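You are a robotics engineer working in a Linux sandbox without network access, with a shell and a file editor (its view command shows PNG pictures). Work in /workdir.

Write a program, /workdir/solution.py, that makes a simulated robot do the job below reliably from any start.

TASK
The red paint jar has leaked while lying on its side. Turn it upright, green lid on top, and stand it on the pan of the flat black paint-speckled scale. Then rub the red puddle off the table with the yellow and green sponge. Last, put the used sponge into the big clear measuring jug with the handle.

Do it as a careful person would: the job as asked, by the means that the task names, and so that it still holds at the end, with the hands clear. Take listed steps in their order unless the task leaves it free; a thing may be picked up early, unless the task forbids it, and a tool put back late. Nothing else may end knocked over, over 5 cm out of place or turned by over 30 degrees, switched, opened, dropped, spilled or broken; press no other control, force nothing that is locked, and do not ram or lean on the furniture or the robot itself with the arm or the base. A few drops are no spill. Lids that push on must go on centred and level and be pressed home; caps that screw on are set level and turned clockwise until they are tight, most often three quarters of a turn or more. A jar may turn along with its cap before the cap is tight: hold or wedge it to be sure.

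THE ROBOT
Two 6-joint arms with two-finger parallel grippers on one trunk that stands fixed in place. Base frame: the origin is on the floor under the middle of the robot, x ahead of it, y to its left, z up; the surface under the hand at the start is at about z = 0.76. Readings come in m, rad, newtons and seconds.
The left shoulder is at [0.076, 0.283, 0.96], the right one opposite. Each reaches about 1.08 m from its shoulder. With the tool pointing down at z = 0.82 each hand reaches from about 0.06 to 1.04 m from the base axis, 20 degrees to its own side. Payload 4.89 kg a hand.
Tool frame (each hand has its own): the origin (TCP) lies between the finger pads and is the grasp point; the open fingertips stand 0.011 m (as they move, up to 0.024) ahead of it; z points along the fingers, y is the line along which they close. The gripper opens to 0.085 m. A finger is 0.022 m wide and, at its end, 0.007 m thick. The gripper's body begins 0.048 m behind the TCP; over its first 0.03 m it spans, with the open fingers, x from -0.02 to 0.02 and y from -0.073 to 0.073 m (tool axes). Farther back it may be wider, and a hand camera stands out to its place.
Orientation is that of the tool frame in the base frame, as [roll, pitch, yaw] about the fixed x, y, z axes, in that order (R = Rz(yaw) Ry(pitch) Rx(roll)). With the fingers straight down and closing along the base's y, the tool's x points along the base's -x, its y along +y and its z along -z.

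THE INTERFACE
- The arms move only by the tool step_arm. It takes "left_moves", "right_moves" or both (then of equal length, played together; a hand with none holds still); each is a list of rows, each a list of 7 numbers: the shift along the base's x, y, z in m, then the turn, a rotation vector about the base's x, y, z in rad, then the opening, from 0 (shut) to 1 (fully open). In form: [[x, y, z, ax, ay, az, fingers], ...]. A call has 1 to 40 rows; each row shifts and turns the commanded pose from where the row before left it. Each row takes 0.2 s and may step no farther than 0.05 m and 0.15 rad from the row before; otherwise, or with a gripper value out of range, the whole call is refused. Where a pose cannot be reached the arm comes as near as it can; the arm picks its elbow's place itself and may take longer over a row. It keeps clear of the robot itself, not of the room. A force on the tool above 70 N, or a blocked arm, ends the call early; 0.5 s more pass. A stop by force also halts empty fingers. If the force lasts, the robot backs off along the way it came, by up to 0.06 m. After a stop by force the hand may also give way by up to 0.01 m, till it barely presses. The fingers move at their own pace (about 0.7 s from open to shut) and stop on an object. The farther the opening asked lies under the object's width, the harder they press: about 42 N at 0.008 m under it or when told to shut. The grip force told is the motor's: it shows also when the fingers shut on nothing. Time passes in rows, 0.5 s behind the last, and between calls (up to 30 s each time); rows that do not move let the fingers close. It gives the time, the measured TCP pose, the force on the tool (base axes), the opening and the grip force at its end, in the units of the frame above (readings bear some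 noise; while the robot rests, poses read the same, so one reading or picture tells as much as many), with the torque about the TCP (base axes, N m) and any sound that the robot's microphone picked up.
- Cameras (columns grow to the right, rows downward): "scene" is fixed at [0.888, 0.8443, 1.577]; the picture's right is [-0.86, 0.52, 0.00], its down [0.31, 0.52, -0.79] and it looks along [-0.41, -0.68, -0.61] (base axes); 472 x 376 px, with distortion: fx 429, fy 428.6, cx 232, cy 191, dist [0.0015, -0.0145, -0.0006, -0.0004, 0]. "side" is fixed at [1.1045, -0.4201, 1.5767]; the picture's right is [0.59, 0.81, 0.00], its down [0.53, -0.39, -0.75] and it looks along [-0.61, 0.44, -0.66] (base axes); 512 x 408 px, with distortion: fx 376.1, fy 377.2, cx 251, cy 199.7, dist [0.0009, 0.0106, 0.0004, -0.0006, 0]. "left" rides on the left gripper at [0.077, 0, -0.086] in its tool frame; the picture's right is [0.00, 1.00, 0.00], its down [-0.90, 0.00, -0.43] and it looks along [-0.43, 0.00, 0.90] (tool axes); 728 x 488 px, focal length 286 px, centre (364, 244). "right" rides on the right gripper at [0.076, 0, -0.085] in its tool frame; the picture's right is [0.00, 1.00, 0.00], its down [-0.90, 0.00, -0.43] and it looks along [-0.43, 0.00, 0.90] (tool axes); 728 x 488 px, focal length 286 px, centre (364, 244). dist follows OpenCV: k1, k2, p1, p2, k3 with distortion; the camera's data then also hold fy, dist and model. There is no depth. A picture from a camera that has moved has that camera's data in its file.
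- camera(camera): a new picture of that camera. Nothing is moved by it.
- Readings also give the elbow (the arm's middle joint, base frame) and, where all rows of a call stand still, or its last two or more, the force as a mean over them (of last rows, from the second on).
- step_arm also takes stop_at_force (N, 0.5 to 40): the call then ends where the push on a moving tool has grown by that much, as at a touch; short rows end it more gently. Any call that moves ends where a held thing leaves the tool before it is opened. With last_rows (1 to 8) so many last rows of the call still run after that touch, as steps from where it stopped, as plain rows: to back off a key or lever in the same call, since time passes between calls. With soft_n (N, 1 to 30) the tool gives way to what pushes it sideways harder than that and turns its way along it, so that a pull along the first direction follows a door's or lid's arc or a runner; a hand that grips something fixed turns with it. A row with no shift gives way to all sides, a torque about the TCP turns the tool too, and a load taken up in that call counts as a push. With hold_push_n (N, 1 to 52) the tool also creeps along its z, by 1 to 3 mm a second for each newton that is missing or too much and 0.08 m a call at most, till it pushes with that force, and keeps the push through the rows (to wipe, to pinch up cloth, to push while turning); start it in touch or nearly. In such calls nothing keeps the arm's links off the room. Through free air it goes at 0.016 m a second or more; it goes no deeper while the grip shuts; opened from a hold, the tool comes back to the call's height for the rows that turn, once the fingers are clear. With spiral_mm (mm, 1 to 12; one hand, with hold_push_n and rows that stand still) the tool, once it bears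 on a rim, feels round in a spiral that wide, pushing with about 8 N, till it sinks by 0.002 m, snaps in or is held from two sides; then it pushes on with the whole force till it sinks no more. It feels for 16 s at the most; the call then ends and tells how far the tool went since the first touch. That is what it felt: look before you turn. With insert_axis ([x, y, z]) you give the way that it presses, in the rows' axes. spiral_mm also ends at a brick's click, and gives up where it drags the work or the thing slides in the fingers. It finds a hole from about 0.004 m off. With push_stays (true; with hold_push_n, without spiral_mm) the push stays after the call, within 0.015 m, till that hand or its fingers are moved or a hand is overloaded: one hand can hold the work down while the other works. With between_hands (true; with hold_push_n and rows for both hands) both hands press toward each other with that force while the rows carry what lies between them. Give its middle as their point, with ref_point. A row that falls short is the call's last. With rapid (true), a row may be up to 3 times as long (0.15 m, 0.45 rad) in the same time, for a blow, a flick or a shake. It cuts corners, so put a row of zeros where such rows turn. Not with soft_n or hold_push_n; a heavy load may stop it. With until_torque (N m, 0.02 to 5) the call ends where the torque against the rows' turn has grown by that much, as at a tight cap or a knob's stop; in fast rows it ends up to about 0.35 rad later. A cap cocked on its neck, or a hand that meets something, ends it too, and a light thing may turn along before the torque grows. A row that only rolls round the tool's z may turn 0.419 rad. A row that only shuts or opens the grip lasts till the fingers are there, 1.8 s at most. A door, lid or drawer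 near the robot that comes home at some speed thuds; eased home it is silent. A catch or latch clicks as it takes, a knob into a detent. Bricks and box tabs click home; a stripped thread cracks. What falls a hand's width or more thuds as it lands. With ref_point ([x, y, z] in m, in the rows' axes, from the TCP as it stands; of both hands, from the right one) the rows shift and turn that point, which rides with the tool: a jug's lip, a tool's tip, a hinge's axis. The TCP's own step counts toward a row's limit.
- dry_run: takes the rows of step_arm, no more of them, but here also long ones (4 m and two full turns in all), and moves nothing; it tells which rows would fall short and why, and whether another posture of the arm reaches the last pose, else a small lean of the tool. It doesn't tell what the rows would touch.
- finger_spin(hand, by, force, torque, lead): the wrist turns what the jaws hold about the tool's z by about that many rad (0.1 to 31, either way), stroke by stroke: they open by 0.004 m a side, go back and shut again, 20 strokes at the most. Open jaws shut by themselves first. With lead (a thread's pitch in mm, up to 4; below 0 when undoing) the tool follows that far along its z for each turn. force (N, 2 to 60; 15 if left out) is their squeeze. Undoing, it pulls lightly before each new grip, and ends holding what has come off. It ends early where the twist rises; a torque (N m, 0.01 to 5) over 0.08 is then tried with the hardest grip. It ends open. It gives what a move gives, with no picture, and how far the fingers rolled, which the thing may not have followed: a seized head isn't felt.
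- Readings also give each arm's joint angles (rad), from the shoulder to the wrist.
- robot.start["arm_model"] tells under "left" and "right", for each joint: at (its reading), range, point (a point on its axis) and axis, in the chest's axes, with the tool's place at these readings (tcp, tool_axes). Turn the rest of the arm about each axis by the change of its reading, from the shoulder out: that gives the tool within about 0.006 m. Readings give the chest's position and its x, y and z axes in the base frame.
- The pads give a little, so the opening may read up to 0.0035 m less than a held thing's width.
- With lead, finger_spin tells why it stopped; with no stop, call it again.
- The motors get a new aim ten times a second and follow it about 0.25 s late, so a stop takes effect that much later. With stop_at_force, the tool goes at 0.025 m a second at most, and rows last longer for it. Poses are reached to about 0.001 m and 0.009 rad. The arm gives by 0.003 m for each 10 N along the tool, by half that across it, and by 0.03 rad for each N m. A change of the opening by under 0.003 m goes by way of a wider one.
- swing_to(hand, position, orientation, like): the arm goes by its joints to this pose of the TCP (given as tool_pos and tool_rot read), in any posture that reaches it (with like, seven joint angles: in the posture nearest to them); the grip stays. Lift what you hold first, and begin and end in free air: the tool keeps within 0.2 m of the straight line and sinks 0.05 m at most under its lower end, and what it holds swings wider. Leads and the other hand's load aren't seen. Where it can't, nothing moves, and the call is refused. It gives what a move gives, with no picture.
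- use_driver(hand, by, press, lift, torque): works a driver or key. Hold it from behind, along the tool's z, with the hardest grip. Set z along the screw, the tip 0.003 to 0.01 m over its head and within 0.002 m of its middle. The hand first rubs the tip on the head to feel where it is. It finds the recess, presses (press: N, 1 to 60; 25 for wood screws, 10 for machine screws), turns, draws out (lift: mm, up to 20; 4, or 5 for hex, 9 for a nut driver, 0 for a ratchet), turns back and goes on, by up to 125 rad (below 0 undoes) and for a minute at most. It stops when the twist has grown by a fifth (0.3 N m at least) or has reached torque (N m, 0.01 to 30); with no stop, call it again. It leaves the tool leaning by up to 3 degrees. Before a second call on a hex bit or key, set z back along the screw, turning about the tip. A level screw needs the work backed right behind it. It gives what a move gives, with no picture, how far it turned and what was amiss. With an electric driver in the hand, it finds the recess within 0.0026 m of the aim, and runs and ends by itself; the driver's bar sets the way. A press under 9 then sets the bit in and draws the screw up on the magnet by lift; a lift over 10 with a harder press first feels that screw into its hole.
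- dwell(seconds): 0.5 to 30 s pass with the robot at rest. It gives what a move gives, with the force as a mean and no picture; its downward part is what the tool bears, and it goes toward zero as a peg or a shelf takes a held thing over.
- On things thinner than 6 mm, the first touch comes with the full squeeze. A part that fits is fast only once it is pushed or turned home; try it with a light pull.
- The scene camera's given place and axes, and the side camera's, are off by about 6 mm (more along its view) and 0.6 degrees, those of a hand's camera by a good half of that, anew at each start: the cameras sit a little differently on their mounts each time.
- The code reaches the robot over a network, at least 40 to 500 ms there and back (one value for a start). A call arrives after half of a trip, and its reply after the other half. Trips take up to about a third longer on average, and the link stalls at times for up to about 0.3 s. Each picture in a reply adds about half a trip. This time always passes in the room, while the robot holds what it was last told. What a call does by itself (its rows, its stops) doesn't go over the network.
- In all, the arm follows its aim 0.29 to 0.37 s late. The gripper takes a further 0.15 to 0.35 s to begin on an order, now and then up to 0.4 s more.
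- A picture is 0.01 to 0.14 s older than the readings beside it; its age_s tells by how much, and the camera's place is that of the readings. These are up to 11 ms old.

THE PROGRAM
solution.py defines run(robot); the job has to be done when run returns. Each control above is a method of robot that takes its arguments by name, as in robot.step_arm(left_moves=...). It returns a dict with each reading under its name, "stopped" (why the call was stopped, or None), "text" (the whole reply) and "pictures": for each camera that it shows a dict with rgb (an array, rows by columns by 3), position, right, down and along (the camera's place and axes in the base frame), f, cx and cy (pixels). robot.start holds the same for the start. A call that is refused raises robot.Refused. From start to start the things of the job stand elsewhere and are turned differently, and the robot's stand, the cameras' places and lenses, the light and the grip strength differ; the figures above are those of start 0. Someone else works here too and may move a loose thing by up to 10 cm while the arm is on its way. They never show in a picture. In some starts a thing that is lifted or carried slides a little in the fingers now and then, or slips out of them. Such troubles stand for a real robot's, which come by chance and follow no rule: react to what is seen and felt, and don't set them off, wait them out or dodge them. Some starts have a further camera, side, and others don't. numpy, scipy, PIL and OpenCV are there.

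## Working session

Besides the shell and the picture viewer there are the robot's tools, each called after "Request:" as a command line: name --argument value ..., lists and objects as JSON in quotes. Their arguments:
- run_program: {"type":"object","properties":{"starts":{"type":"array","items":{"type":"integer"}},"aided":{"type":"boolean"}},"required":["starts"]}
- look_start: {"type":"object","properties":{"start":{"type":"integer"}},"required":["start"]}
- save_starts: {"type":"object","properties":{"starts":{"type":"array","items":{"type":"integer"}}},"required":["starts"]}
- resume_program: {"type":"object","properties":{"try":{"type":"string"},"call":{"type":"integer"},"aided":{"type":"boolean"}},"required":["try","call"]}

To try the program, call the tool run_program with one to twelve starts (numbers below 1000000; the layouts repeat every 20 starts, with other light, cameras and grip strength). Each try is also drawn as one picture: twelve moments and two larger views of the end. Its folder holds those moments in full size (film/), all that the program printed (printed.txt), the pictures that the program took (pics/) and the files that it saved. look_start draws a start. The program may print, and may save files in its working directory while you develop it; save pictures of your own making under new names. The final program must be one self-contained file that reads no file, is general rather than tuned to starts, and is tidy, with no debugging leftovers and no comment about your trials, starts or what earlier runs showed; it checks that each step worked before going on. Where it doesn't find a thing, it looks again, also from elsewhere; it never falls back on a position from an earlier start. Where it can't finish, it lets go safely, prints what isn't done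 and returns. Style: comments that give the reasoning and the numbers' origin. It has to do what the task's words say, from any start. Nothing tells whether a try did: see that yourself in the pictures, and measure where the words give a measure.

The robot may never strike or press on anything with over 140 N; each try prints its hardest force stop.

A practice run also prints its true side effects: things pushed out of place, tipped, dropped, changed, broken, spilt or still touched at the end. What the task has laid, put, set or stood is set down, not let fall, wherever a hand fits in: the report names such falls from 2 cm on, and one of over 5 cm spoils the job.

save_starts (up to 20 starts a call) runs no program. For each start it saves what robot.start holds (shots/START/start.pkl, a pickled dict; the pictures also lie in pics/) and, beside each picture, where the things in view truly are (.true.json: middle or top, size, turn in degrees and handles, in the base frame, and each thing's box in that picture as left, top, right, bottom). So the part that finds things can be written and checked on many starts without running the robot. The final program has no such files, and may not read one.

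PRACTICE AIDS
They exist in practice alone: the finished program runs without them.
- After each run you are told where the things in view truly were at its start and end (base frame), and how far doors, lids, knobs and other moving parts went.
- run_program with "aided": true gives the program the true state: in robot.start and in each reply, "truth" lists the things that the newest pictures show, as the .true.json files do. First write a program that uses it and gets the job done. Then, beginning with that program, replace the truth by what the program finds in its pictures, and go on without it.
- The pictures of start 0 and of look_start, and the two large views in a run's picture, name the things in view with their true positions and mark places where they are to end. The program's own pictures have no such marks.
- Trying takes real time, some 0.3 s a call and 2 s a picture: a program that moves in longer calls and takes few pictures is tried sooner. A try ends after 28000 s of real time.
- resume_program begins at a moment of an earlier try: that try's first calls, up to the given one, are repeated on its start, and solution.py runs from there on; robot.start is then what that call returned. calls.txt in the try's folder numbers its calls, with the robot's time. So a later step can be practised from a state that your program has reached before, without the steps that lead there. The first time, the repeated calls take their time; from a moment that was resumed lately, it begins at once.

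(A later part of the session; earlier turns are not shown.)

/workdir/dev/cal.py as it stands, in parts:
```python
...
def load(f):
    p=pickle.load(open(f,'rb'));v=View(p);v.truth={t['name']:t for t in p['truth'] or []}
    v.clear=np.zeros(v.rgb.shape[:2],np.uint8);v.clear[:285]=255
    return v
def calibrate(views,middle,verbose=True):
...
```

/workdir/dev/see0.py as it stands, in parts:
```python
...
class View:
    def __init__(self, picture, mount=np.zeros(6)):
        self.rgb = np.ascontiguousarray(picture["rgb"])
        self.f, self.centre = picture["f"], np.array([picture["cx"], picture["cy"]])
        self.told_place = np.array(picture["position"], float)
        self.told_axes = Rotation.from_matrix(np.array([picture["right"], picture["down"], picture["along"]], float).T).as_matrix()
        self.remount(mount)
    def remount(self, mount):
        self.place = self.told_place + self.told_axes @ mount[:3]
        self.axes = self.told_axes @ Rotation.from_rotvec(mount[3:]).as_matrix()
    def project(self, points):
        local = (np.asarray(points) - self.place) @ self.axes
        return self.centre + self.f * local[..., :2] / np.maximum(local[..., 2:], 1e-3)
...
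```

```bash
cd /workdir; cat > dev/calall.py <<'E'
exec(open('dev/cal.py').read().split("if __name__")[0])
import glob
M={}
for d in sorted(glob.glob('runs/007_start*')+glob.glob('runs/011_start*')):
    for h,names,mid in(('right',['r0','r1','r2','r3'],[.7,0]),('left',['l0','l1','l2','l3'],[.7,.2])):
        print(d[5:],h[0],end=' ');M[d,h]=calibrate([load(f'{d}/{n}.pkl') for n in names],mid)
pickle.dump(M,open('dev/mounts.pkl','wb'))
E
python dev/calall.py | cut -c1-170 | tail -16
cat > dev/jm.py <<'E'
exec(open('dev/cal.py').read().split("if __name__")[0])
M=pickle.load(open('dev/mounts.pkl','rb'))
t=np.linspace(0,2*np.pi,48,endpoint=False)
def ring(r,z,n): 
    k=r/(abs(np.cos(t))**n+abs(np.sin(t))**n)**(1/n);return np.c_[k*np.cos(t),k*np.sin(t),np.full_like(t,z)]
BODY=[ring(.032,-.063,4),ring(.0365,-.056,4),ring(.0365,.022,4),ring(.033,.036,3),ring(.030,.044,2)]
LID=[ring(.0345,.045,2),ring(.0345,.067,2)]
out=[]
for d,n in(('runs/011_start4','j1'),('runs/011_start8','j1'),('runs/007_start1','j2'),('runs/007_start3','j4'),('runs/011_start6','r1'),('runs/007_start3','g3')):
    v=load(f'{d}/{n}.pkl');v.remount(M[d,'left' if n[0]=='g' else 'right']);T=v.truth['red paint jar']
    R=Rotation.from_euler('z',T['yaw'],degrees=True).as_matrix()
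    if T['tilt']>45:R=Rotation.from_euler('z',T['yaw']+90,degrees=True).as_matrix()@Rotation.from_euler('y',90,degrees=True).as_matrix()
    c=v.project(np.array(T['centre']));K=2 if n!='r1' else 3
    if n=='j2':K=1.5
    A=np.array([[K,0,300-K*c[0]],[0,K,280-K*c[1]]]);im=cv2.warpAffine(v.rgb[...,::-1],A,(600,520),flags=cv2.INTER_CUBIC);im=(255*(im/255.)**.7).astype(np.uint8)
    for P,col in((BODY,(255,255,0)),(LID,(0,255,255))):
        u=v.project(np.vstack(P)@R.T+T['centre'])*K+A[:,2]
        cv2.polylines(im,[cv2.convexHull((u*16).astype(np.int32))],True,col,1,cv2.LINE_AA,4)
    out.append(im)
cv2.imwrite('dev/v.png',np.vstack([np.hstack(out[:3]),np.hstack(out[3:])]))
E
python dev/jm.py
```

```text
011_start10 r [157, 123, 95, 108, 114, 181] inl 0.76 med 0.19 t [-1.83  0.65 -5.9 ] w [-0.53 -0.19  0.21] sd [0.54 0.53 0.49] [0.08 0.06 0.06]
011_start10 l [112, 74, 76, 178, 211, 202] inl 0.78 med 0.16 t [-0.74 -1.27  4.22] w [0.08 0.11 0.13] sd [0.45 0.61 0.49] [0.09 0.05 0.05]
011_start11 r [206, 172, 141, 176, 136, 267] inl 0.82 med 0.15 t [ 1.99 -1.37  1.86] w [-0.05 -0.03 -0.11] sd [0.35 0.45 0.31] [0.07 0.04 0.04]
011_start11 l [151, 100, 100, 189, 238, 206] inl 0.76 med 0.17 t [2.48 1.74 1.14] w [-0.26 -0.25  0.07] sd [0.38 0.45 0.43] [0.06 0.04 0.04]
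011_start4 r [178, 141, 113, 131, 110, 212] inl 0.78 med 0.15 t [ 4.54 -2.95  0.91] w [ 0.01 -0.03 -0.16] sd [0.45 0.46 0.41] [0.07 0.05 0.05]
011_start4 l [142, 83, 104, 178, 217, 203] inl 0.65 med 0.24 t [ 0.1  -1.12  0.97] w [-0.34  0.09 -0.14] sd [0.45 0.53 0.47] [0.08 0.05 0.05]
011_start5 r [152, 122, 104, 129, 94, 192] inl 0.77 med 0.16 t [1.74 1.9  1.69] w [-0.14 -0.    0.06] sd [0.47 0.51 0.46] [0.07 0.06 0.06]
011_start5 l [120, 79, 81, 185, 241, 201] inl 0.74 med 0.15 t [ -1.86  -3.95 -12.24] w [-0.   -0.08  0.15] sd [0.44 0.59 0.46] [0.09 0.05 0.05]
011_start6 r [184, 162, 124, 204, 150, 247] inl 0.81 med 0.15 t [ 1.83  0.41 -1.74] w [-0.29  0.12  0.14] sd [0.36 0.43 0.33] [0.06 0.04 0.04]
011_start6 l [114, 74, 56, 172, 171, 197] inl 0.77 med 0.16 t [2.75 1.11 3.98] w [-0.02  0.12  0.07] sd [0.42 0.54 0.53] [0.08 0.05 0.04]
011_start7 r [236, 189, 153, 203, 169, 250] inl 0.75 med 0.15 t [  3.96  -3.79 -14.8 ] w [-0.16 -0.07  0.05] sd [0.31 0.41 0.3 ] [0.06 0.04 0.04]
011_start7 l [173, 72, 103, 185, 230, 259] inl 0.71 med 0.19 t [ 0.77 -1.87  5.77] w [ 0.12 -0.1  -0.21] sd [0.35 0.43 0.41] [0.06 0.04 0.04]
011_start8 r [149, 128, 115, 117, 122, 229] inl 0.85 med 0.15 t [ 1.96 -1.69 -7.23] w [-0.02  0.11  0.22] sd [0.47 0.59 0.41] [0.09 0.06 0.05]
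011_start8 l [124, 65, 62, 148, 191, 211] inl 0.81 med 0.14 t [-0.19  0.31  6.49] w [-0.01  0.14  0.15] sd [0.39 0.45 0.48] [0.06 0.05 0.04]
011_start9 r [174, 158, 107, 143, 101, 196] inl 0.76 med 0.17 t [-1.21 -0.86  1.73] w [ 0.18 -0.15  0.07] sd [0.46 0.47 0.43] [0.07 0.05 0.06]
011_start9 l [141, 92, 74, 184, 210, 205] inl 0.76 med 0.17 t [ -0.64   3.23 -11.18] w [ 0.02 -0.1  -0.34] sd [0.44 0.61 0.47] [0.09 0.05 0.05]
```

View /workdir/dev/v.png

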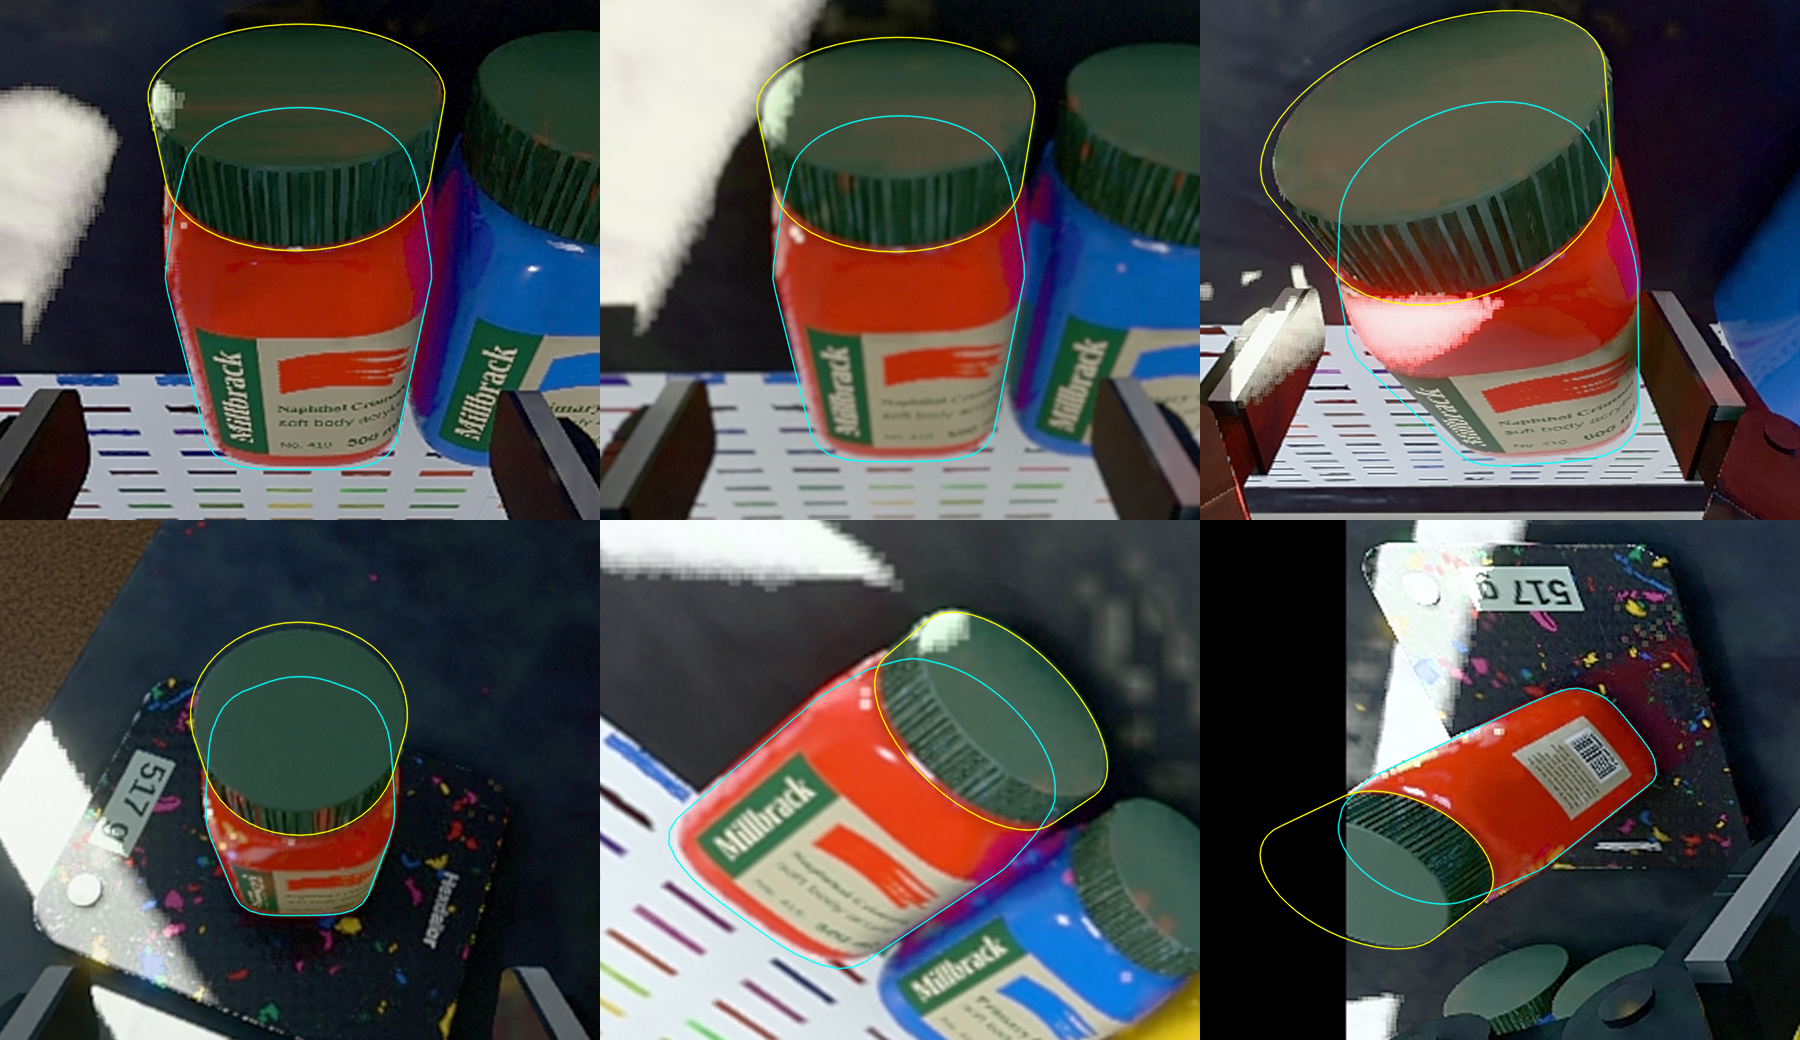

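```bash
cd /workdir; cat > dev/hsvs.py <<'E'
exec(open('dev/cal.py').read().split("if __name__")[0])
import glob
M=pickle.load(open('dev/mounts.pkl','rb'))
def samp(v,P):
    u=v.project(P).round().astype(int);ok=(u[:,0]>=0)&(u[:,0]<728)&(u[:,1]>=0)&(u[:,1]<285)
    hsv=cv2.cvtColor(v.rgb.astype(np.float32),cv2.COLOR_RGB2HSV);return hsv[u[ok,1],u[ok,0]]
def st(n,a):
    a=np.vstack(a);
    for tag,b in(('dim',a[a[:,2]<200]),('lit',a[a[:,2]>=200])):
        if len(b)>20:
            h=b[:,0];
            if n in('red','pud'):h=(h+180)%360-180
            print('%-8s'%n,tag,len(b),'H',np.percentile(h,[2,10,50,90,98]).round(),'S',np.percentile(b[:,1],[2,10,50,90,98]),'V',np.percentile(b[:,2],[2,10,50,90,98]).round())
D={};rs=np.random.RandomState(0)
def box(c,h,R=np.eye(3)):return np.array(c)+(rs.uniform(-1,1,(200,3))*h)@R.T
for d in sorted(glob.glob('runs/011_start*')):
    for n in('r0','r1','r2','r3','j0','j1','s0','s1','p0','c0','l0','l2'):
        v=load(f'{d}/{n}.pkl');v.remount(M[d,'left' if n[0]=='l' else 'right']);T=load(f'{d}/r0.pkl').truth
        c=np.array(T['red paint jar']['centre']);pan=np.array(T['paint scale pan']['top'])
        A=lambda k,P:D.setdefault(k,[]).append(samp(v,P))
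        if n[0] in 'rj':
            A('red',box(c+[-0.02,0,0.036],[.008,.015,0]));A('lid',box(c+[-0.066,0,0],[0,.022,.022]));A('rib',box(c+[-0.056,0,0.033],[.007,.01,0]))
            A('label',box(c+[0.04,0.005,0.036],[.01,.012,0]));A('band',box(c+[0.025,-0.026,0.034],[.02,.003,0]));A('chart',box(c+[0.16,0,-0.036],[.04,.1,0]))
            A('blue',box(c+[-0.02,0.078,0.036],[.008,.015,0]));A('yjar',box(c+[-0.02,0.155,0.036],[.008,.015,0]))
            A('table',box(c+[-0.09,-0.03,-0.036],[.02,.1,0]))
        if n[0] in 'rsp':
            S=T['sponge'];s=np.array(S['centre']);A('green',box(s+[0,0,0.016],[.018,.018,0]));A('pud',box(pan+[-0.018,-0.37,-0.018],[.025,.028,0]))
            A('sun',box(pan+[0.07,-0.39,-0.018],[.03,.04,0]));A('floor',box(pan+[-0.26,-0.3,-0.018],[.04,.1,0]))
            k=np.array(S['corners']);k[:,2]=0.772
            for i in range(4):
                m=(k[i]+k[i-1])/2;nn=m-s;nn[2]=0;nn/=np.linalg.norm(nn)
                if (v.place-m)@nn>0.1:A('yellow',m+rs.uniform(-.3,.3,(100,1))*(k[i]-k[i-1])+rs.uniform(-.005,.005,(100,1))*[0,0,1])
        if n=='l0':A('cloth',box(pan+[0.42,0.35,-0.018],[.03,.04,0]))
        if n in('c0','r0','l0'):A('disp',box(pan+[-0.098,0,0],[.008,.028,0]))
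for k,a in D.items():st(k,a)
E
python dev/hsvs.py
```

```text
red      dim 6001 H [ 6.  7.  8. 46. 88.] S [0.22 0.33 0.99 1.   1.  ] V [ 50. 120. 148. 170. 190.]
red      lit 199 H [ 8.  8.  8. 22. 35.] S [0.27 0.36 0.97 0.99 1.  ] V [200. 200. 218. 222. 223.]
lid      dim 7589 H [ 35.  56. 120. 155. 164.] S [0.2  0.32 0.5  0.67 0.75] V [21. 25. 35. 51. 66.]
rib      dim 6600 H [ 69. 107. 136. 158. 165.] S [0.31 0.41 0.56 0.83 1.  ] V [14. 20. 32. 45. 62.]
label    dim 3336 H [ 6. 10. 48. 55. 63.] S [0.2  0.22 0.32 0.83 0.98] V [ 85. 110. 124. 151. 183.]
label    lit 64 H [ 5.  5. 10. 25. 35.] S [0.27 0.33 0.69 0.88 0.88] V [201. 203. 214. 220. 222.]
band     dim 3649 H [  3.   7.  35. 136. 262.] S [0.19 0.36 0.74 0.9  0.95] V [ 36.  42.  83. 155. 170.]
band     lit 42 H [  3.   6.   8. 250. 293.] S [0.12 0.14 0.79 0.85 0.85] V [201. 201. 212. 217. 220.]
chart    dim 1780 H [  4.  23. 197. 255. 347.] S [0.02 0.03 0.08 0.67 0.93] V [ 43.  86. 143. 168. 179.]
chart    lit 145 H [  5. 196. 201. 217. 282.] S [0.05 0.07 0.09 0.34 0.85] V [202. 215. 232. 245. 250.]
blue     dim 7005 H [ 34.  46. 215. 223. 245.] S [0.03 0.12 0.93 1.   1.  ] V [102. 113. 132. 152. 183.]
blue     lit 83 H [214. 215. 215. 216. 220.] S [0.69 0.97 0.99 1.   1.  ] V [204. 207. 211. 215. 217.]
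yjar     dim 6479 H [42. 43. 45. 48. 55.] S [0.21 0.29 0.8  1.   1.  ] V [113. 123. 164. 186. 196.]
yjar     lit 542 H [45. 45. 47. 48. 48.] S [0.53 0.68 0.97 1.   1.  ] V [200. 201. 210. 237. 239.]
table    dim 8213 H [  0.  20. 180. 240. 300.] S [0.   0.11 0.38 0.71 0.88] V [ 2.  5. 14. 32. 48.]
table    lit 99 H [43. 45. 49. 60. 63.] S [0.06 0.07 0.07 0.09 0.09] V [202. 210. 231. 242. 246.]
green    dim 4132 H [122. 129. 138. 145. 147.] S [0.43 0.67 0.79 0.85 0.88] V [ 44.  49.  56.  79. 156.]
green    lit 3688 H [107. 111. 118. 127. 130.] S [0.1  0.12 0.16 0.21 0.33] V [220. 231. 253. 255. 255.]
pud      dim 230 H [0. 2. 4. 5. 6.] S [0.06 0.53 0.98 1.   1.  ] V [150. 152. 175. 196. 199.]
pud      lit 6344 H [-10.  -6.   1.   5.   9.] S [0.08 0.09 0.13 0.52 0.91] V [210. 227. 250. 255. 255.]
sun      dim 2861 H [  0.   9.  34. 320. 354.] S [0.01 0.04 0.16 0.46 0.67] V [ 21.  30.  91. 187. 197.]
sun      lit 2550 H [ 20.  33.  49. 144. 200.] S [0.01 0.02 0.08 0.14 0.16] V [201. 207. 228. 245. 251.]
floor    dim 2938 H [ 25.  28.  32.  49. 192.] S [0.18 0.48 0.67 0.79 0.91] V [ 8. 30. 47. 59. 64.]
disp     dim 4501 H [ 75. 105. 150. 172. 328.] S [0.09 0.11 0.15 0.35 0.73] V [ 12.  35. 117. 158. 180.]
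disp     lit 299 H [ 29.  60. 111. 163. 165.] S [0.   0.04 0.11 0.16 0.17] V [200. 202. 233. 255. 255.]
yellow   dim 596 H [39. 41. 50. 61. 72.] S [0.63 0.71 0.84 0.91 1.  ] V [ 38.  78. 106. 129. 145.]
yellow   lit 500 H [47. 50. 57. 81. 93.] S [0.08 0.08 0.1  0.19 0.21] V [234. 236. 254. 255. 255.]
```

```bash
cd /workdir; cat > dev/p1_see.py <<'E'
"""Stand the red paint jar on the scale, rub its puddle off the table, put the sponge in the jug.

Lengths are in metres and in the base frame, unless a comment names another frame.
"""
import itertools
from collections import namedtuple

import cv2
import numpy as np
from scipy.optimize import least_squares, minimize
from scipy.spatial.transform import Rotation

X, Y, Z = np.eye(3)
DOWN = np.diag([-1.0, 1.0, -1.0])  # fingers straight down, closing along y, camera on the near side
TABLE = 0.76                       # height of the work surface
FULL_OPENING = 0.085

# Measures of the things of the job.
JAR_HALF_WIDTH, JAR_HALF_LENGTH = 0.0365, 0.063
SPONGE_HALF = np.array([0.045, 0.030, 0.016])
SCALE_HALF = np.array([0.110, 0.085])
PAN_TOP = TABLE + 0.018
PAN_SHIFT = 0.018                  # the pan's middle lies this far from the scale's, away from the display
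JUG_RADIUS, JUG_RIM = 0.059, TABLE + 0.145


def turn(axis, degrees):
    return Rotation.from_euler(axis, degrees, degrees=True).as_matrix()


def heading(vector):
    return np.degrees(np.arctan2(vector[1], vector[0]))


def wrap(degrees, period=360):
    return (degrees + period / 2) % period - period / 2


def at_height(point, z):
    return np.array([point[0], point[1], z])


def level_distance(a, b):
    return np.hypot(a[0] - b[0], a[1] - b[1])


def box(xs, ys, zs):
    return np.array(list(itertools.product(xs, ys, zs)), float)


Pose = namedtuple("Pose", "place axes")


def carry(pose, points):
    """Points given in a pose's own frame, in the base frame."""
    return np.asarray(points) @ pose.axes.T + pose.place


# ---------------------------------------------------------------- pictures

class View:
    """A picture of a hand camera, with the geometry that links pixels and places."""

    def __init__(self, picture, tool, width, mount):
        self.rgb = np.ascontiguousarray(picture["rgb"])
        self.focal = picture["f"]
        self.centre = np.array([picture["cx"], picture["cy"]])
        axes = np.array([picture["right"], picture["down"], picture["along"]], float).T
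        self.told = Pose(np.array(picture["position"], float), Rotation.from_matrix(axes).as_matrix())
        self.tool = tool
        self.remount(mount)
        self.r, self.g, self.b = cv2.split(self.rgb.astype(np.float32))
        self.hue, self.sat, self.val = cv2.split(cv2.cvtColor(self.rgb.astype(np.float32), cv2.COLOR_RGB2HSV))
        self.clear = np.ones(self.rgb.shape[:2], np.uint8)
        for side in (-1, 1):  # the hand's own pads and links show nothing of the room
            inner = side * width / 2
            self.hide(carry(tool, box((-0.013, 0.013), (inner, inner + side * 0.015), (-0.03, 0.026 - 0.15 * width))))
            self.hide(carry(tool, np.vstack([box((-0.02, 0.02), (inner, inner + side * 0.03), (-0.02,)),
                                             box((-0.02, 0.02), (0, side * 0.08), (-0.052,))])))

    def remount(self, mount):
        """Apply the camera's mounting error: a shift and a rotation vector in its own axes."""
        self.place = carry(self.told, mount[:3])
        self.axes = self.told.axes @ Rotation.from_rotvec(mount[3:]).as_matrix()

    def project(self, points):
        local = (np.asarray(points) - self.place) @ self.axes
        return self.centre + self.focal * local[..., :2] / np.maximum(local[..., 2:], 0.01)

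    def rays(self, pixels):
        flat = (np.asarray(pixels, float) - self.centre) / self.focal
        rays = np.concatenate([flat, np.ones_like(flat[..., :1])], -1) @ self.axes.T
        return rays / np.linalg.norm(rays, axis=-1, keepdims=True)

    def on_level(self, pixels, z):
        rays = self.rays(pixels)
        return self.place + rays * (z - self.place[2]) / np.minimum(rays[..., 2:], -1e-3)

    def outline(self, points):
        """The convex outline of these points, in sixteenths of a pixel."""
        return cv2.convexHull(np.round(self.project(points) * 16).astype(np.int32))

    def hide(self, points):
        cv2.fillConvexPoly(self.clear, self.outline(points), 0, shift=4)

    def hues(self, low, high):
        return (self.hue - low) % 360 <= high - low


class Plan:
    """A square grid on a level plane, onto which pictures are laid as seen from straight above."""

    def __init__(self, middle, z, half, cell):
        self.z, self.cell = z, cell
        self.corner = np.asarray(middle[:2]) - half
        steps = np.arange(round(2 * half / cell) + 1)
        self.points = self.place(np.dstack(np.meshgrid(steps, steps)))

    def place(self, cells):
        xy = self.corner + np.asarray(cells, float) * self.cell
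        return np.concatenate([xy, np.full_like(xy[..., :1], self.z)], -1)

    def lay(self, view, image):
        return cv2.remap(image, view.project(self.points).astype(np.float32), None, cv2.INTER_LINEAR)

    def seen(self, view):
        return cv2.erode(self.lay(view, view.clear), np.ones((5, 5))) > 0

    def peak(self, image):
        _, value, _, cell = cv2.minMaxLoc(image)
        return value, self.place(cell)


def find_mount(views, middle):
    """The camera's mounting error, from views of the same things with the hand turned differently.

    Two rays to one feature must meet. Returns None if too few features agree to fix six numbers.
    """
    plan, sift, features = Plan(middle, PAN_TOP, 0.4, 0.001), cv2.SIFT_create(contrastThreshold=0.02), []
    for view in views:
        grey = np.uint8(16 * np.sqrt(plan.lay(view, view.g)))  # the root brings out the dark table
        keys, looks = sift.detectAndCompute(grey, cv2.erode(np.uint8(plan.seen(view)), np.ones((11, 11))))
        if len(keys) > 1:
            features.append((view, plan.place([key.pt for key in keys]), looks))
    pairs = []
    for (a, places_a, looks_a), (b, places_b, looks_b) in itertools.combinations(features, 2):
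        near = np.uint8(np.linalg.norm(places_a[:, None] - places_b, axis=2) < 0.05)
        best = [m[0] for m in cv2.BFMatcher().knnMatch(looks_a, looks_b, 2, mask=near)
                if len(m) == 2 and m[0].distance < 0.7 * m[1].distance]
        if best:
            pairs.append((a, a.project(places_a[[m.queryIdx for m in best]]),
                          b, b.project(places_b[[m.trainIdx for m in best]])))
    if not pairs:
        return None
    spread = np.array([0.003, 0.003, 0.008, 0.006, 0.006, 0.006])  # the mounts' stated tolerance

    def misses(error):
        for view in views:
            view.remount(error * spread)
        pixels = []
        for a, pixels_a, b, pixels_b in pairs:
            rays_b, base = b.rays(pixels_b), b.place - a.place
            across_a, across_b = np.cross(base, a.rays(pixels_a)), np.cross(base, rays_b)
            pixels.append(a.focal * (across_a * rays_b).sum(1) / np.sqrt((across_a ** 2 + across_b ** 2).sum(1)))
        return np.concatenate(pixels)

    error = np.zeros(6)
    for tolerance in (4, 2, 1, 0.5):  # pixels; tightened stepwise so that false matches drop out
        error = least_squares(lambda e: np.r_[misses(e) / tolerance, e], error, loss="cauchy").x
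    return error * spread if (abs(misses(error)) < 0.7).sum() > 100 else None


# ---------------------------------------------------------------- jar and sponge: solids of two colours

def ring(half_x, half_y, z, squareness):
    """A superellipse: 2 gives a circle, higher numbers a rectangle with ever sharper corners."""
    angle = np.linspace(0, 2 * np.pi, 32, endpoint=False)
    c, s = np.cos(angle), np.sin(angle)
    reach = (abs(c) ** squareness + abs(s) ** squareness) ** (-1 / squareness)
    return np.c_[half_x * reach * c, half_y * reach * s, np.full_like(c, z)]


def jar_votes(view):
    """Per pixel, how much it speaks for the jar's body, for its lid, and for the ring around them."""
    red = view.hues(-35, 16) & (view.sat > 0.6) & (view.val > 45)
    pink = view.hues(-20, 16) & (view.sat > 0.2) & (view.val > 150)
    green = view.hues(75, 172) & (view.sat > 0.25) & (view.val > 14)
    label = view.hues(16, 75) & (view.sat > 0.15) & (view.sat < 0.6)
    glare = (view.val > 190) & (view.sat < 0.3) & ~view.hues(180, 260)  # anything can look so in the sun
    body = np.select([red, pink, glare, (green | label) & (view.val > 50)], [1, 0.6, -0.1, 0.3], -0.8)
    lid = np.select([red | pink, glare, green & (view.val < 130), label], [-1, -0.1, 0.8, 0.1], -0.6)
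    return red, (body, lid, -1.0 * red)


def sponge_votes(view):
    """Per pixel, how much it speaks for the yellow foam, the green pad, and the ring around them.

    The pad is deep green in the shade and pale mint in the sun; the jars' lids are a greyer green.
    """
    excess = view.g - np.maximum(view.r, view.b)
    green = view.hues(95, 160) & (excess > 12) & ((view.sat > 0.62) | (view.val > 200)) & (view.val > 28)
    greenish = view.hues(85, 165) & (excess > 6)
    yellow = view.hues(36, 75) & (view.sat > 0.4) & (view.val > 35)
    glare = view.val > 225
    foam = np.select([green, yellow, glare], [-1, 1, -0.05], -0.6)
    pad = np.select([green, greenish, glare], [1, 0.1, -0.3], -0.8)
    return green | yellow, (foam, pad, -1.0 * (green | yellow))


# A solid's own z runs from its lower to its upper part; a stance is (axes, height of the middle).
Solid = namedtuple("Solid", "lower upper halo votes stances")
Sighting = namedtuple("Sighting", "pose stance quality")

JAR = Solid(
    lower=np.vstack([ring(r, r, z, n) for r, z, n in (
        (0.032, -0.063, 3.2), (0.0365, -0.055, 3.2), (0.0365, 0.030, 3.2), (0.033, 0.043, 2.6))]),
    upper=np.vstack([ring(0.034, 0.034, z, 2) for z in (0.045, 0.066)]),
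    halo=np.vstack([ring(0.045, 0.045, z, 3.2) for z in (-0.070, 0.060)]),
    votes=jar_votes,
    stances={"lying": (turn("y", -90), TABLE + JAR_HALF_WIDTH),  # unturned, the lid points to the robot
             "lying on the scale": (turn("y", -90), PAN_TOP + JAR_HALF_WIDTH),
             "upright": (np.eye(3), TABLE + JAR_HALF_LENGTH),
             "upright on the scale": (np.eye(3), PAN_TOP + JAR_HALF_LENGTH)})
SPONGE = Solid(
    lower=np.vstack([ring(*SPONGE_HALF[:2], z, 9) for z in (-0.016, 0.009)]),
    upper=np.vstack([ring(*SPONGE_HALF[:2], z, 9) for z in (0.009, 0.016)]),
    halo=np.vstack([ring(0.055, 0.040, z, 9) for z in (-0.022, 0.022)]),
    votes=sponge_votes,
    stances={"flat": (np.eye(3), TABLE + SPONGE_HALF[2]),
             "flipped": (turn("x", 180), TABLE + SPONGE_HALF[2]),
             "on its side": (turn("x", 90), TABLE + SPONGE_HALF[1]),
             "on its end": (turn("z", 90) @ turn("y", 90), TABLE + SPONGE_HALF[0])})


class Match:
    """Rates poses of a solid by drawing it over the pictures and adding up the pixels' votes."""

    def __init__(self, solid, views):
        self.solid, self.views, self.seeds, self.votes = solid, views, [], []
        for view in views:
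            seed, votes = solid.votes(view)
            self.seeds.append(np.uint8(seed) * view.clear)
            self.votes.append([np.float32(vote * view.clear) for vote in votes])

    def tally(self, pose):
        """The votes and the area of the solid in view, both in square metres at its distance."""
        lower, upper, halo = (carry(pose, part) for part in self.solid[:3])
        total = area = 0.0
        for view, votes in zip(self.views, self.votes):
            parts = [(0, lower), (1, upper)]
            if (view.place - upper[0]) @ pose.axes[:, 2] < 0:  # the nearer part is drawn last
                parts.reverse()
            outlines = [(i, view.outline(points)) for i, points in [(2, halo)] + parts]
            corners = np.vstack([outline[:, 0] for _, outline in outlines]) // 16
            left, top = np.maximum(corners.min(0), 0)
            right, bottom = np.minimum(corners.max(0) + 2, view.clear.shape[::-1])
            if left >= right or top >= bottom:
                continue
            drawing = np.full((bottom - top, right - left), 3, np.uint8)
            for i, outline in outlines:
                cv2.fillConvexPoly(drawing, outline - np.int32([left, top]) * 16, i, shift=4)
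            pixel = (np.linalg.norm(pose.place - view.place) / view.focal) ** 2
            total += pixel * sum(vote[top:bottom, left:right][drawing == i].sum() for i, vote in enumerate(votes))
            area += pixel * view.clear[top:bottom, left:right][drawing < 2].sum()
        return total, area

    def improve(self, pose_of, guess, steps, rounds):
        simplex = np.vstack([np.zeros(len(guess)), np.eye(len(guess))])
        result = minimize(lambda s: -self.tally(pose_of(guess + s * steps))[0], simplex[0], method="Nelder-Mead",
                          options={"initial_simplex": simplex, "maxfev": rounds, "xatol": 0.02, "fatol": 1.0})
        return -result.fun, guess + result.x * steps

    def quality(self, pose):
        """About 0.6 to 0.9 for the right thing; under 40 square cm in view count as missing votes."""
        total, area = self.tally(pose)
        return total / max(area, 0.004)

    def patches(self):
        """Where the largest patches of the solid's colour lie."""
        found = []
        for view, seed in zip(self.views, self.seeds):
            _, _, stats, middles = cv2.connectedComponentsWithStats(cv2.morphologyEx(seed, cv2.MORPH_OPEN, np.ones((3, 3))))
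            for pixels, middle in zip(stats[1:, cv2.CC_STAT_AREA], middles[1:]):
                place = view.on_level(middle, TABLE + 0.04)
                found.append((pixels * (np.linalg.norm(place - view.place) / view.focal) ** 2, place))
        return [place for area, place in sorted(found, key=lambda f: -f[0]) if area > 4e-4]


def find_solid(solid, views, near, radius):
    """The best resting pose of the solid within this radius, or None."""
    match, places = Match(solid, views), []
    for place in match.patches():
        if level_distance(place, near) < radius and all(level_distance(place, p) > 0.04 for p in places):
            places.append(place)

    def resting(stance):
        axes, z = solid.stances[stance]
        return lambda p: Pose(at_height(p, z), turn("z", p[2]) @ axes)

    trials = []
    for place, stance in itertools.product(places[:6], solid.stances):
        guesses = [np.array([*place[:2], yaw]) for yaw in range(0, 360, 30)]
        guesses.sort(key=lambda g: -match.tally(resting(stance)(g))[0])
        trials += [(*match.improve(resting(stance), g, np.array([0.015, 0.015, 15]), 40), stance) for g in guesses[:2]]
    for keep, step in ((6, 1.0), (2, 0.4)):
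        trials.sort(key=lambda t: -t[0])
        trials = [(*match.improve(resting(stance), g, step * np.array([0.005, 0.005, 8]), 120), stance)
                  for _, g, stance in trials[:keep]]
    if not trials:
        return None
    _, best, stance = max(trials, key=lambda t: t[0])
    pose = resting(stance)(best)
    quality = match.quality(pose)
    return Sighting(pose, stance, quality) if quality > 0.3 else None


# ---------------------------------------------------------------- scale, puddle and jug

def blobs(mask):
    """Each pixel's blob, and the blobs' areas and longest sides in pixels."""
    _, labels, stats, _ = cv2.connectedComponentsWithStats(np.uint8(mask))
    return labels, stats[:, cv2.CC_STAT_AREA], stats[:, 2:4].max(1)


def disc(radius):
    return cv2.getStructuringElement(cv2.MORPH_ELLIPSE, (2 * radius + 1,) * 2)


def find_scale(views, near, radius):
    """The scale's pose, x pointing from its display over its pan, or None.

    Black on a dark table, it is told by its small bright specks; the grey display marks its front.
    """
    plan = Plan(near, PAN_TOP, radius + 0.15, 0.002)
    specks, display, count = (np.zeros(plan.points.shape[:2], np.float32) for _ in range(3))
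    for view in views:
        seen = plan.seen(view)
        value, sat = plan.lay(view, view.val), plan.lay(view, view.sat)
        ground = cv2.medianBlur(np.uint8(value), 15).astype(float)
        labels, _, longest = blobs((value > 1.6 * ground + 25) & (value * sat > 35) & (ground < 70))
        speck = (labels > 0) & (longest[labels] < 16)
        dense = cv2.morphologyEx(cv2.dilate(np.uint8(speck), disc(1)), cv2.MORPH_CLOSE, disc(12)) > 0
        specks += seen * np.select([dense, value > 150], [1, -0.2], -0.7)
        display += seen * ((value > 70) & (sat < 0.3))
        count += seen
    specks, display = specks / np.maximum(count, 1), display / np.maximum(count, 1)
    grid = Plan((0, 0), 0, 0.15, plan.cell).points
    best = (0, None)
    for yaw in range(0, 360, 3):
        x, y, _ = np.moveaxis(grid @ turn("z", yaw), 2, 0)
        top = (abs(x) < SCALE_HALF[0]) & (abs(y) < SCALE_HALF[1])
        window = (abs(x + 0.082) < 0.013) & (abs(y) < 0.035)
        frame = (abs(x + 0.082) < 0.023) & (abs(y) < 0.045)
        rating = (cv2.filter2D(specks, -1, np.float32(top & ~window), borderType=cv2.BORDER_CONSTANT)
                  + cv2.filter2D(display, -1, np.float32(4.0 * window - 2.0 * frame), borderType=cv2.BORDER_CONSTANT))
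        value, place = plan.peak(rating / top.sum())
        if value > best[0]:
            best = (value, Pose(place, turn("z", yaw)))
    return Sighting(best[1], "flat", best[0]) if best[0] > 0.25 else None


def paint_tint(view, plan):
    """How much redder than the bare table each cell is, in grey levels.

    Red lifts R over G and R + B over 2 G; the light's warm or cool cast lifts only one of the two.
    Magenta, which has as much B as R, is left out. Sunlit table is compared with sunlit table.
    """
    r, g, b = (plan.lay(view, cv2.GaussianBlur(c, (0, 0), 1)) for c in (view.r, view.g, view.b))
    seen, lit = plan.seen(view), r > 150
    red, blue = r - g, b - g
    bare = seen & lit & (abs(red) + abs(blue) < 60)
    if bare.sum() > 100:
        red, blue = red - lit * np.median(red[bare]), blue - lit * np.median(blue[bare])
    return seen * np.minimum(red, red + blue) * (blue < 0.4 * red + 6)


def find_puddle(views, near, radius):
    """Points that outline the largest flat red patch, or None. Tall red things part between views."""
    plan = Plan(near, TABLE, radius, 0.002)
    red = sum(np.int32(paint_tint(view, plan) > 12) for view in views)
    count = sum(np.int32(plan.seen(view)) for view in views)
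    patch = cv2.morphologyEx(np.uint8((red > 0.7 * count) & (count >= min(2, len(views)))), cv2.MORPH_CLOSE, disc(2))
    labels, areas, _ = blobs(cv2.morphologyEx(patch, cv2.MORPH_OPEN, disc(2)))
    areas[0] = 0
    return plan.points[labels == areas.argmax()] if areas.max() * plan.cell ** 2 > 8e-4 else None


def find_jug(views, near, radius):
    """The middle of the jug's rim, or None: a circle of its size, at its height, milkier inside."""
    plan = Plan(near, JUG_RIM, radius + 0.07, 0.001)
    x, y, _ = np.moveaxis(Plan((0, 0), 0, 0.065, plan.cell).points, 2, 0)
    reach = np.maximum(np.hypot(x, y), 1e-6)
    band = np.exp(-((reach - JUG_RADIUS - 0.001) / 0.0015) ** 2)
    band /= band.sum()
    rating, count = 0, 0
    for view in views:
        light = cv2.GaussianBlur(plan.lay(view, np.log(view.val + 15)), (0, 0), 1)
        slope_y, slope_x = np.gradient(light)
        seen = plan.seen(view)
        weight = seen / (np.hypot(slope_x, slope_y) + 0.02)  # a faint edge counts almost as a harsh one
        for slope, offset in ((slope_x, x), (slope_y, y)):
            rating = rating - cv2.filter2D(np.float32(slope * weight), -1, np.float32(band * offset / reach),
                                           borderType=cv2.BORDER_CONSTANT)
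        count = count + cv2.filter2D(np.float32(seen), -1, np.float32(band), borderType=cv2.BORDER_CONSTANT)
    value, place = plan.peak(rating / np.maximum(count, 0.8))
    return Sighting(Pose(place, np.eye(3)), "upright", value) if value > 0.2 else None
E
cat > dev/ld.py <<'E'
import pickle,glob,time,sys,os
exec(open('/workdir/dev/p1_see.py').read())
np.set_printoptions(precision=1,suppress=True,linewidth=200)
M=pickle.load(open('/workdir/dev/mounts.pkl','rb'))
def load(d,n,h=None):
    p=pickle.load(open(f'{d}/{n}.pkl','rb'));h=h or('left' if n[0] in'lg' else 'right');r=p['read']
    v=View(p,Pose(np.array(r[h+'_tool_pos']),Rotation.from_euler('xyz',r[h+'_tool_rot']).as_matrix()),r[h+'_gripper_width'],M.get((d,h),np.zeros(6)))
    v.truth={t['name']:t for t in p['truth'] or []};return v
DIRS=sorted(glob.glob('runs/011_start*'))
def sponge_yaw(S):
    k=np.array(S['corners'])[:,:2];e=[k[1]-k[0],k[2]-k[1]];e.sort(key=np.linalg.norm);return heading(e[1])
def jugc(t):return np.array(t['centre'])-0.0145*turn('z',t['yaw'])[:,0]
E
cat > dev/t_all.py <<'E'
exec(open('dev/ld.py').read())
what=sys.argv[1]
for d in DIRS:
    T=load(d,'r0').truth;T.update(load(d,'l0').truth);o=d[-7:]+' ';t0=time.time()
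    L=lambda ns:[load(d,n) for n in ns.split()]
    if what=='jar':
        c=np.array(T['red paint jar']['centre'])
        for ns,rad in(('r0 r1 r2 r3',.6),('j0',.2),('j1',.2)):
            s=find_solid(JAR,L(ns),c,rad);o+=f'| {ns[:2]} '+('None' if s is None else f'{s.stance} {(s.pose.place-c)[:2]*1000} {wrap(heading(-s.pose.axes[:,2])):.1f} q{s.quality:.2f}')
    if what=='sponge':
        c=np.array(T['sponge']['centre'])
        for ns,rad in(('r0 r2',.6),('s0',.2),('s1',.2),('s2',.2)):
            s=find_solid(SPONGE,L(ns),c,rad);o+=f'| {ns[:2]} '+('None' if s is None else f'{s.stance} {(s.pose.place-c)[:2]*1000} {wrap(heading(s.pose.axes[:,0])-sponge_yaw(T["sponge"]),180):.1f} q{s.quality:.2f}')
    if what=='scale':
        c=np.array(T['paint scale pan']['top'])-[0.018,0,0]
        for ns,rad in(('r0 r1 r2 r3',.3),('r0',.3),('c0',.15),('l0',.2)):
            s=find_scale(L(ns),c,rad);o+=f'| {ns[:2]} '+('None' if s is None else f'{(s.pose.place-c)[:2]*1000} {heading(s.pose.axes[:,0]):.1f} q{s.quality:.2f}')
    if what=='pud':
        c=np.array(T['paint scale pan']['top'])+[-0.018,-0.37,0]
        for ns,rad in(('r0 r2',.25),('r0',.2),('p0',.12)):
            s=find_puddle(L(ns),c,rad);o+=f'| {ns[:2]} '+('None' if s is None else f'{(s.min(0)-c)[:2]*1000} {(s.max(0)-c)[:2]*1000} {len(s)*.04:.0f}')
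    if what=='jug':
        c=jugc(T['measuring jug'])
        for ns,rad in(('l0 l1 l2 l3',.35),('l0',.35),('g0',.15),('g1',.15)):
            s=find_jug(L(ns),c,rad);o+=f'| {ns[:2]} '+('None' if s is None else f'{(s.pose.place-c)[:2]*1000} q{s.quality:.2f}')
    print(o,'%.1fs'%(time.time()-t0))
E
for w in jar sponge scale pud jug; do echo $w; python dev/t_all.py $w; done
```

```text
jar
start10 | r0 lying [-3.2 -1.4] -0.7 q0.59| j0 lying [-2.1 -0.7] -0.6 q0.54| j1 lying [-2.8 -0.2] -0.3 q0.62 1.7s
start11 | r0 lying [-4.2 -0.9] -1.0 q0.49| j0 lying [-2.9 -0.4] 0.0 q0.48| j1 lying [-4.   0.3] 0.3 q0.45 1.9s
_start4 | r0 lying [-2.4 -1.3] -0.5 q0.52| j0 lying [-1.  -0.7] -0.2 q0.51| j1 lying [-1.1 -0.2] 0.1 q0.53 1.8s
_start5 | r0 lying [-2.4 -1.2] -0.3 q0.56| j0 lying [-0.6 -0.9] -0.1 q0.60| j1 lying [-1.9  0.1] 0.2 q0.57 1.8s
_start6 | r0 lying [-3.1 -1.9] -0.9 q0.56| j0 lying [-2.4 -1. ] -0.4 q0.60| j1 lying [-2.6 -0.7] -0.4 q0.66 1.8s
_start7 | r0 lying [-2.3 -0.9] -0.5 q0.50| j0 lying [-1.4 -0.6] -0.3 q0.52| j1 lying [-1.8  0.3] -0.0 q0.60 1.9s
_start8 | r0 lying [-2.8 -1. ] -0.7 q0.51| j0 lying [-0.9 -0.4] -0.5 q0.55| j1 lying [-1.8  0.3] -0.0 q0.57 1.9s
_start9 | r0 lying [-1.6 -1. ] 0.3 q0.55| j0 lying [-0.7 -1. ] 0.2 q0.59| j1 lying [-2.2 -0.4] 0.2 q0.58 1.7s
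sponge
start10 | r0 flat [-0.7  0.7] 2.4 q0.75| s0 flat [ 0.4 -0.3] 2.0 q0.80| s1 flat [1.6 2.7] 0.0 q0.81| s2 flat [0.7 3.1] 1.0 q0.89 1.1s
start11 | r0 flat [0.6 0.1] 0.4 q0.68| s0 flat [-2.4  1.2] -1.8 q0.73| s1 flat [-1.3 -3.1] -0.7 q0.77| s2 flat [-0.4 -2.8] 0.2 q0.84 1.6s
_start4 | r0 flat [0.7 0.8] -2.9 q0.67| s0 flat [-3.6  0.2] -3.5 q0.72| s1 flat [-2.   1.4] 0.1 q0.66| s2 flat [-1.9  1.3] 0.2 q0.71 1.7s
_start5 | r0 flat [2.4 0.4] 0.4 q0.72| s0 flat [-1.  -0.3] 0.3 q0.83| s1 flat [-0.2 -0.8] -1.1 q0.86| s2 flat [-1.4 -0. ] 0.4 q0.83 1.6s
_start6 | r0 flat [ 0.6 -0.3] 0.1 q0.69| s0 flat [  9.9 -10.7] -70.9 q0.58| s1 flat [0.2 2.9] 0.1 q0.82| s2 flat [-0.2 18.8] -89.8 q0.51 1.3s
_start7 | r0 flat [2.1 1. ] 0.1 q0.82| s0 flat [-1.5  0.2] 1.0 q0.77| s1 flat [  6.2 -17.6] -89.0 q0.64| s2 flat [  0.1 -16.3] 90.0 q0.55 1.4s
_start8 | r0 flat [2. 1.] -1.0 q0.61| s0 flat [ 0.6 -0.3] 4.7 q0.67| s1 flat [  8.5 -18.4] -87.7 q0.52| s2 flat [ 2.9 -2.2] 1.6 q0.66 1.6s
_start9 | r0 flat [2. 0.] -2.0 q0.84| s0 flat [-0.6  0.8] -0.2 q0.82| s1 flat [0.5 1.8] 0.2 q0.89| s2 flat [0.2 2.1] 0.1 q0.91 1.4s
scale
start10 | r0 [-4. -4.] 0.0 q0.40| r0 [-4. -4.] 0.0 q0.35| c0 [-4.  0.] 0.0 q0.52| l0 None 5.6s
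start11 | r0 [-4.  0.] 3.0 q0.57| r0 [-4. -2.] 3.0 q0.58| c0 [-6. -2.] 0.0 q0.76| l0 [-4. -2.] 0.0 q0.49 6.0s
_start4 | r0 [-4. -4.] 0.0 q0.40| r0 [-6. -4.] 0.0 q0.39| c0 [-6. -2.] 0.0 q0.56| l0 None 5.6s
_start5 | r0 [-2. -2.] 3.0 q0.45| r0 [-4. -4.] 0.0 q0.42| c0 [-4. -2.] 0.0 q0.55| l0 None 5.7s
_start6 | r0 [-4. -2.] 0.0 q0.60| r0 [-4. -4.] 0.0 q0.53| c0 [-6. -0.] 0.0 q0.66| l0 None 5.8s
_start7 | r0 [-4.  0.] 3.0 q0.67| r0 [-4.  0.] 3.0 q0.68| c0 [-4. -0.] 0.0 q0.70| l0 [-60. -34.] 33.0 q0.26 5.5s
_start8 | r0 [-2.  0.] 3.0 q0.43| r0 [-2.  0.] 3.0 q0.34| c0 [-4. -0.] 0.0 q0.46| l0 [-2.  0.] 0.0 q0.49 5.5s
_start9 | r0 [-2. -2.] 3.0 q0.40| r0 [-2. -2.] 3.0 q0.45| c0 [-4. -4.] 0.0 q0.54| l0 None 5.5s
pud
start10 | r0 None| r0 [-40. -54.] [60. 54.] 76| p0 [-38. -50.] [64. 52.] 65 0.1s
start11 | r0 None| r0 [-40. -54.] [76. 56.] 80| p0 [-38. -48.] [70. 50.] 65 0.1s
_start4 | r0 None| r0 [-40. -54.] [74. 54.] 77| p0 [-38. -50.] [72. 52.] 67 0.1s
_start5 | r0 None| r0 [-52. -52.] [62. 54.] 55| p0 [30. 22.] [108. 110.] 38 0.1s
_start6 | r0 None| r0 [-40. -54.] [62. 56.] 77| p0 [-38. -50.] [68. 52.] 66 0.1s
_start7 | r0 [-38.  20.] [ 2. 56.] 11| r0 [-38. -54.] [68. 56.] 44| p0 [ -94. -120.] [ 16. -32.] 42 0.1s
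_start8 | r0 None| r0 [18.  8.] [130. 120.] 74| p0 [24. 12.] [120. 116.] 67 0.1s
_start9 | r0 None| r0 [-38. -54.] [62. 54.] 55| p0 [-36. -50.] [58. 50.] 52 0.1s
jug
start10 | l0 [ 1. -1.] q0.48| l0 [1. 0.] q0.70| g0 [ 1. -1.] q0.51| g1 [1. 0.] q0.63 0.7s
start11 | l0 [ 0. -1.] q0.49| l0 [0. 1.] q0.58| g0 [0. 0.] q0.58| g1 [0. 1.] q0.66 0.6s
_start4 | l0 [-2. -1.] q0.53| l0 [-2. -1.] q0.68| g0 [-2. -1.] q0.65| g1 [-2.  0.] q0.70 0.7s
_start5 | l0 [262. 416.] q0.30| l0 [ -91. -188.] q0.47| g0 [-1.  0.] q0.53| g1 [-1.  1.] q0.52 0.7s
_start6 | l0 [ 1. -1.] q0.52| l0 [1. 0.] q0.68| g0 [ 0. -1.] q0.66| g1 [0. 0.] q0.68 0.6s
_start7 | l0 [ 0. -1.] q0.50| l0 [0. 0.] q0.60| g0 [ 0. -1.] q0.60| g1 [ 0. -1.] q0.61 0.7s
_start8 | l0 [ 1. -1.] q0.54| l0 [ 1. -1.] q0.62| g0 [ 1. -2.] q0.63| g1 [1. 0.] q0.70 0.7s
_start9 | l0 [-1. -1.] q0.41| l0 [-115. -262.] q0.48| g0 [-1. -1.] q0.59| g1 [-1.  0.] q0.70 0.7s
```

```bash
cd /workdir; cat > dev/t_v.py <<'E'
exec(open('dev/ld.py').read())
rows=[]
for d,n in(('runs/011_start8','r0'),('runs/011_start8','p0'),('runs/011_start7','p0'),('runs/011_start4','p0'),('runs/011_start5','p0')):
    T=load(d,'r0').truth;c=np.array(T['paint scale pan']['top'])+[-0.018,-0.37,0];v=load(d,n)
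    pl=Plan(c,TABLE,0.16,0.001);t=paint_tint(v,pl)
    rows.append(np.vstack([pl.lay(v,v.rgb)[...,::-1],cv2.applyColorMap(np.uint8(np.clip(t*4,0,255)),cv2.COLORMAP_JET)]))
a=np.hstack(rows)
ims=[]
for d in('runs/011_start5','runs/011_start9'):
    v=load(d,'l0');im=v.rgb[...,::-1].copy();im[v.clear==0]//=2;im[v.clear==0,0]=120;ims.append(im)
b=np.hstack(ims);b=cv2.resize(b,(a.shape[1],int(b.shape[0]*a.shape[1]/b.shape[1])))
cv2.imwrite('dev/v.png',np.vstack([a,b]))
E
python dev/t_v.py
```

```text
(no output)
```

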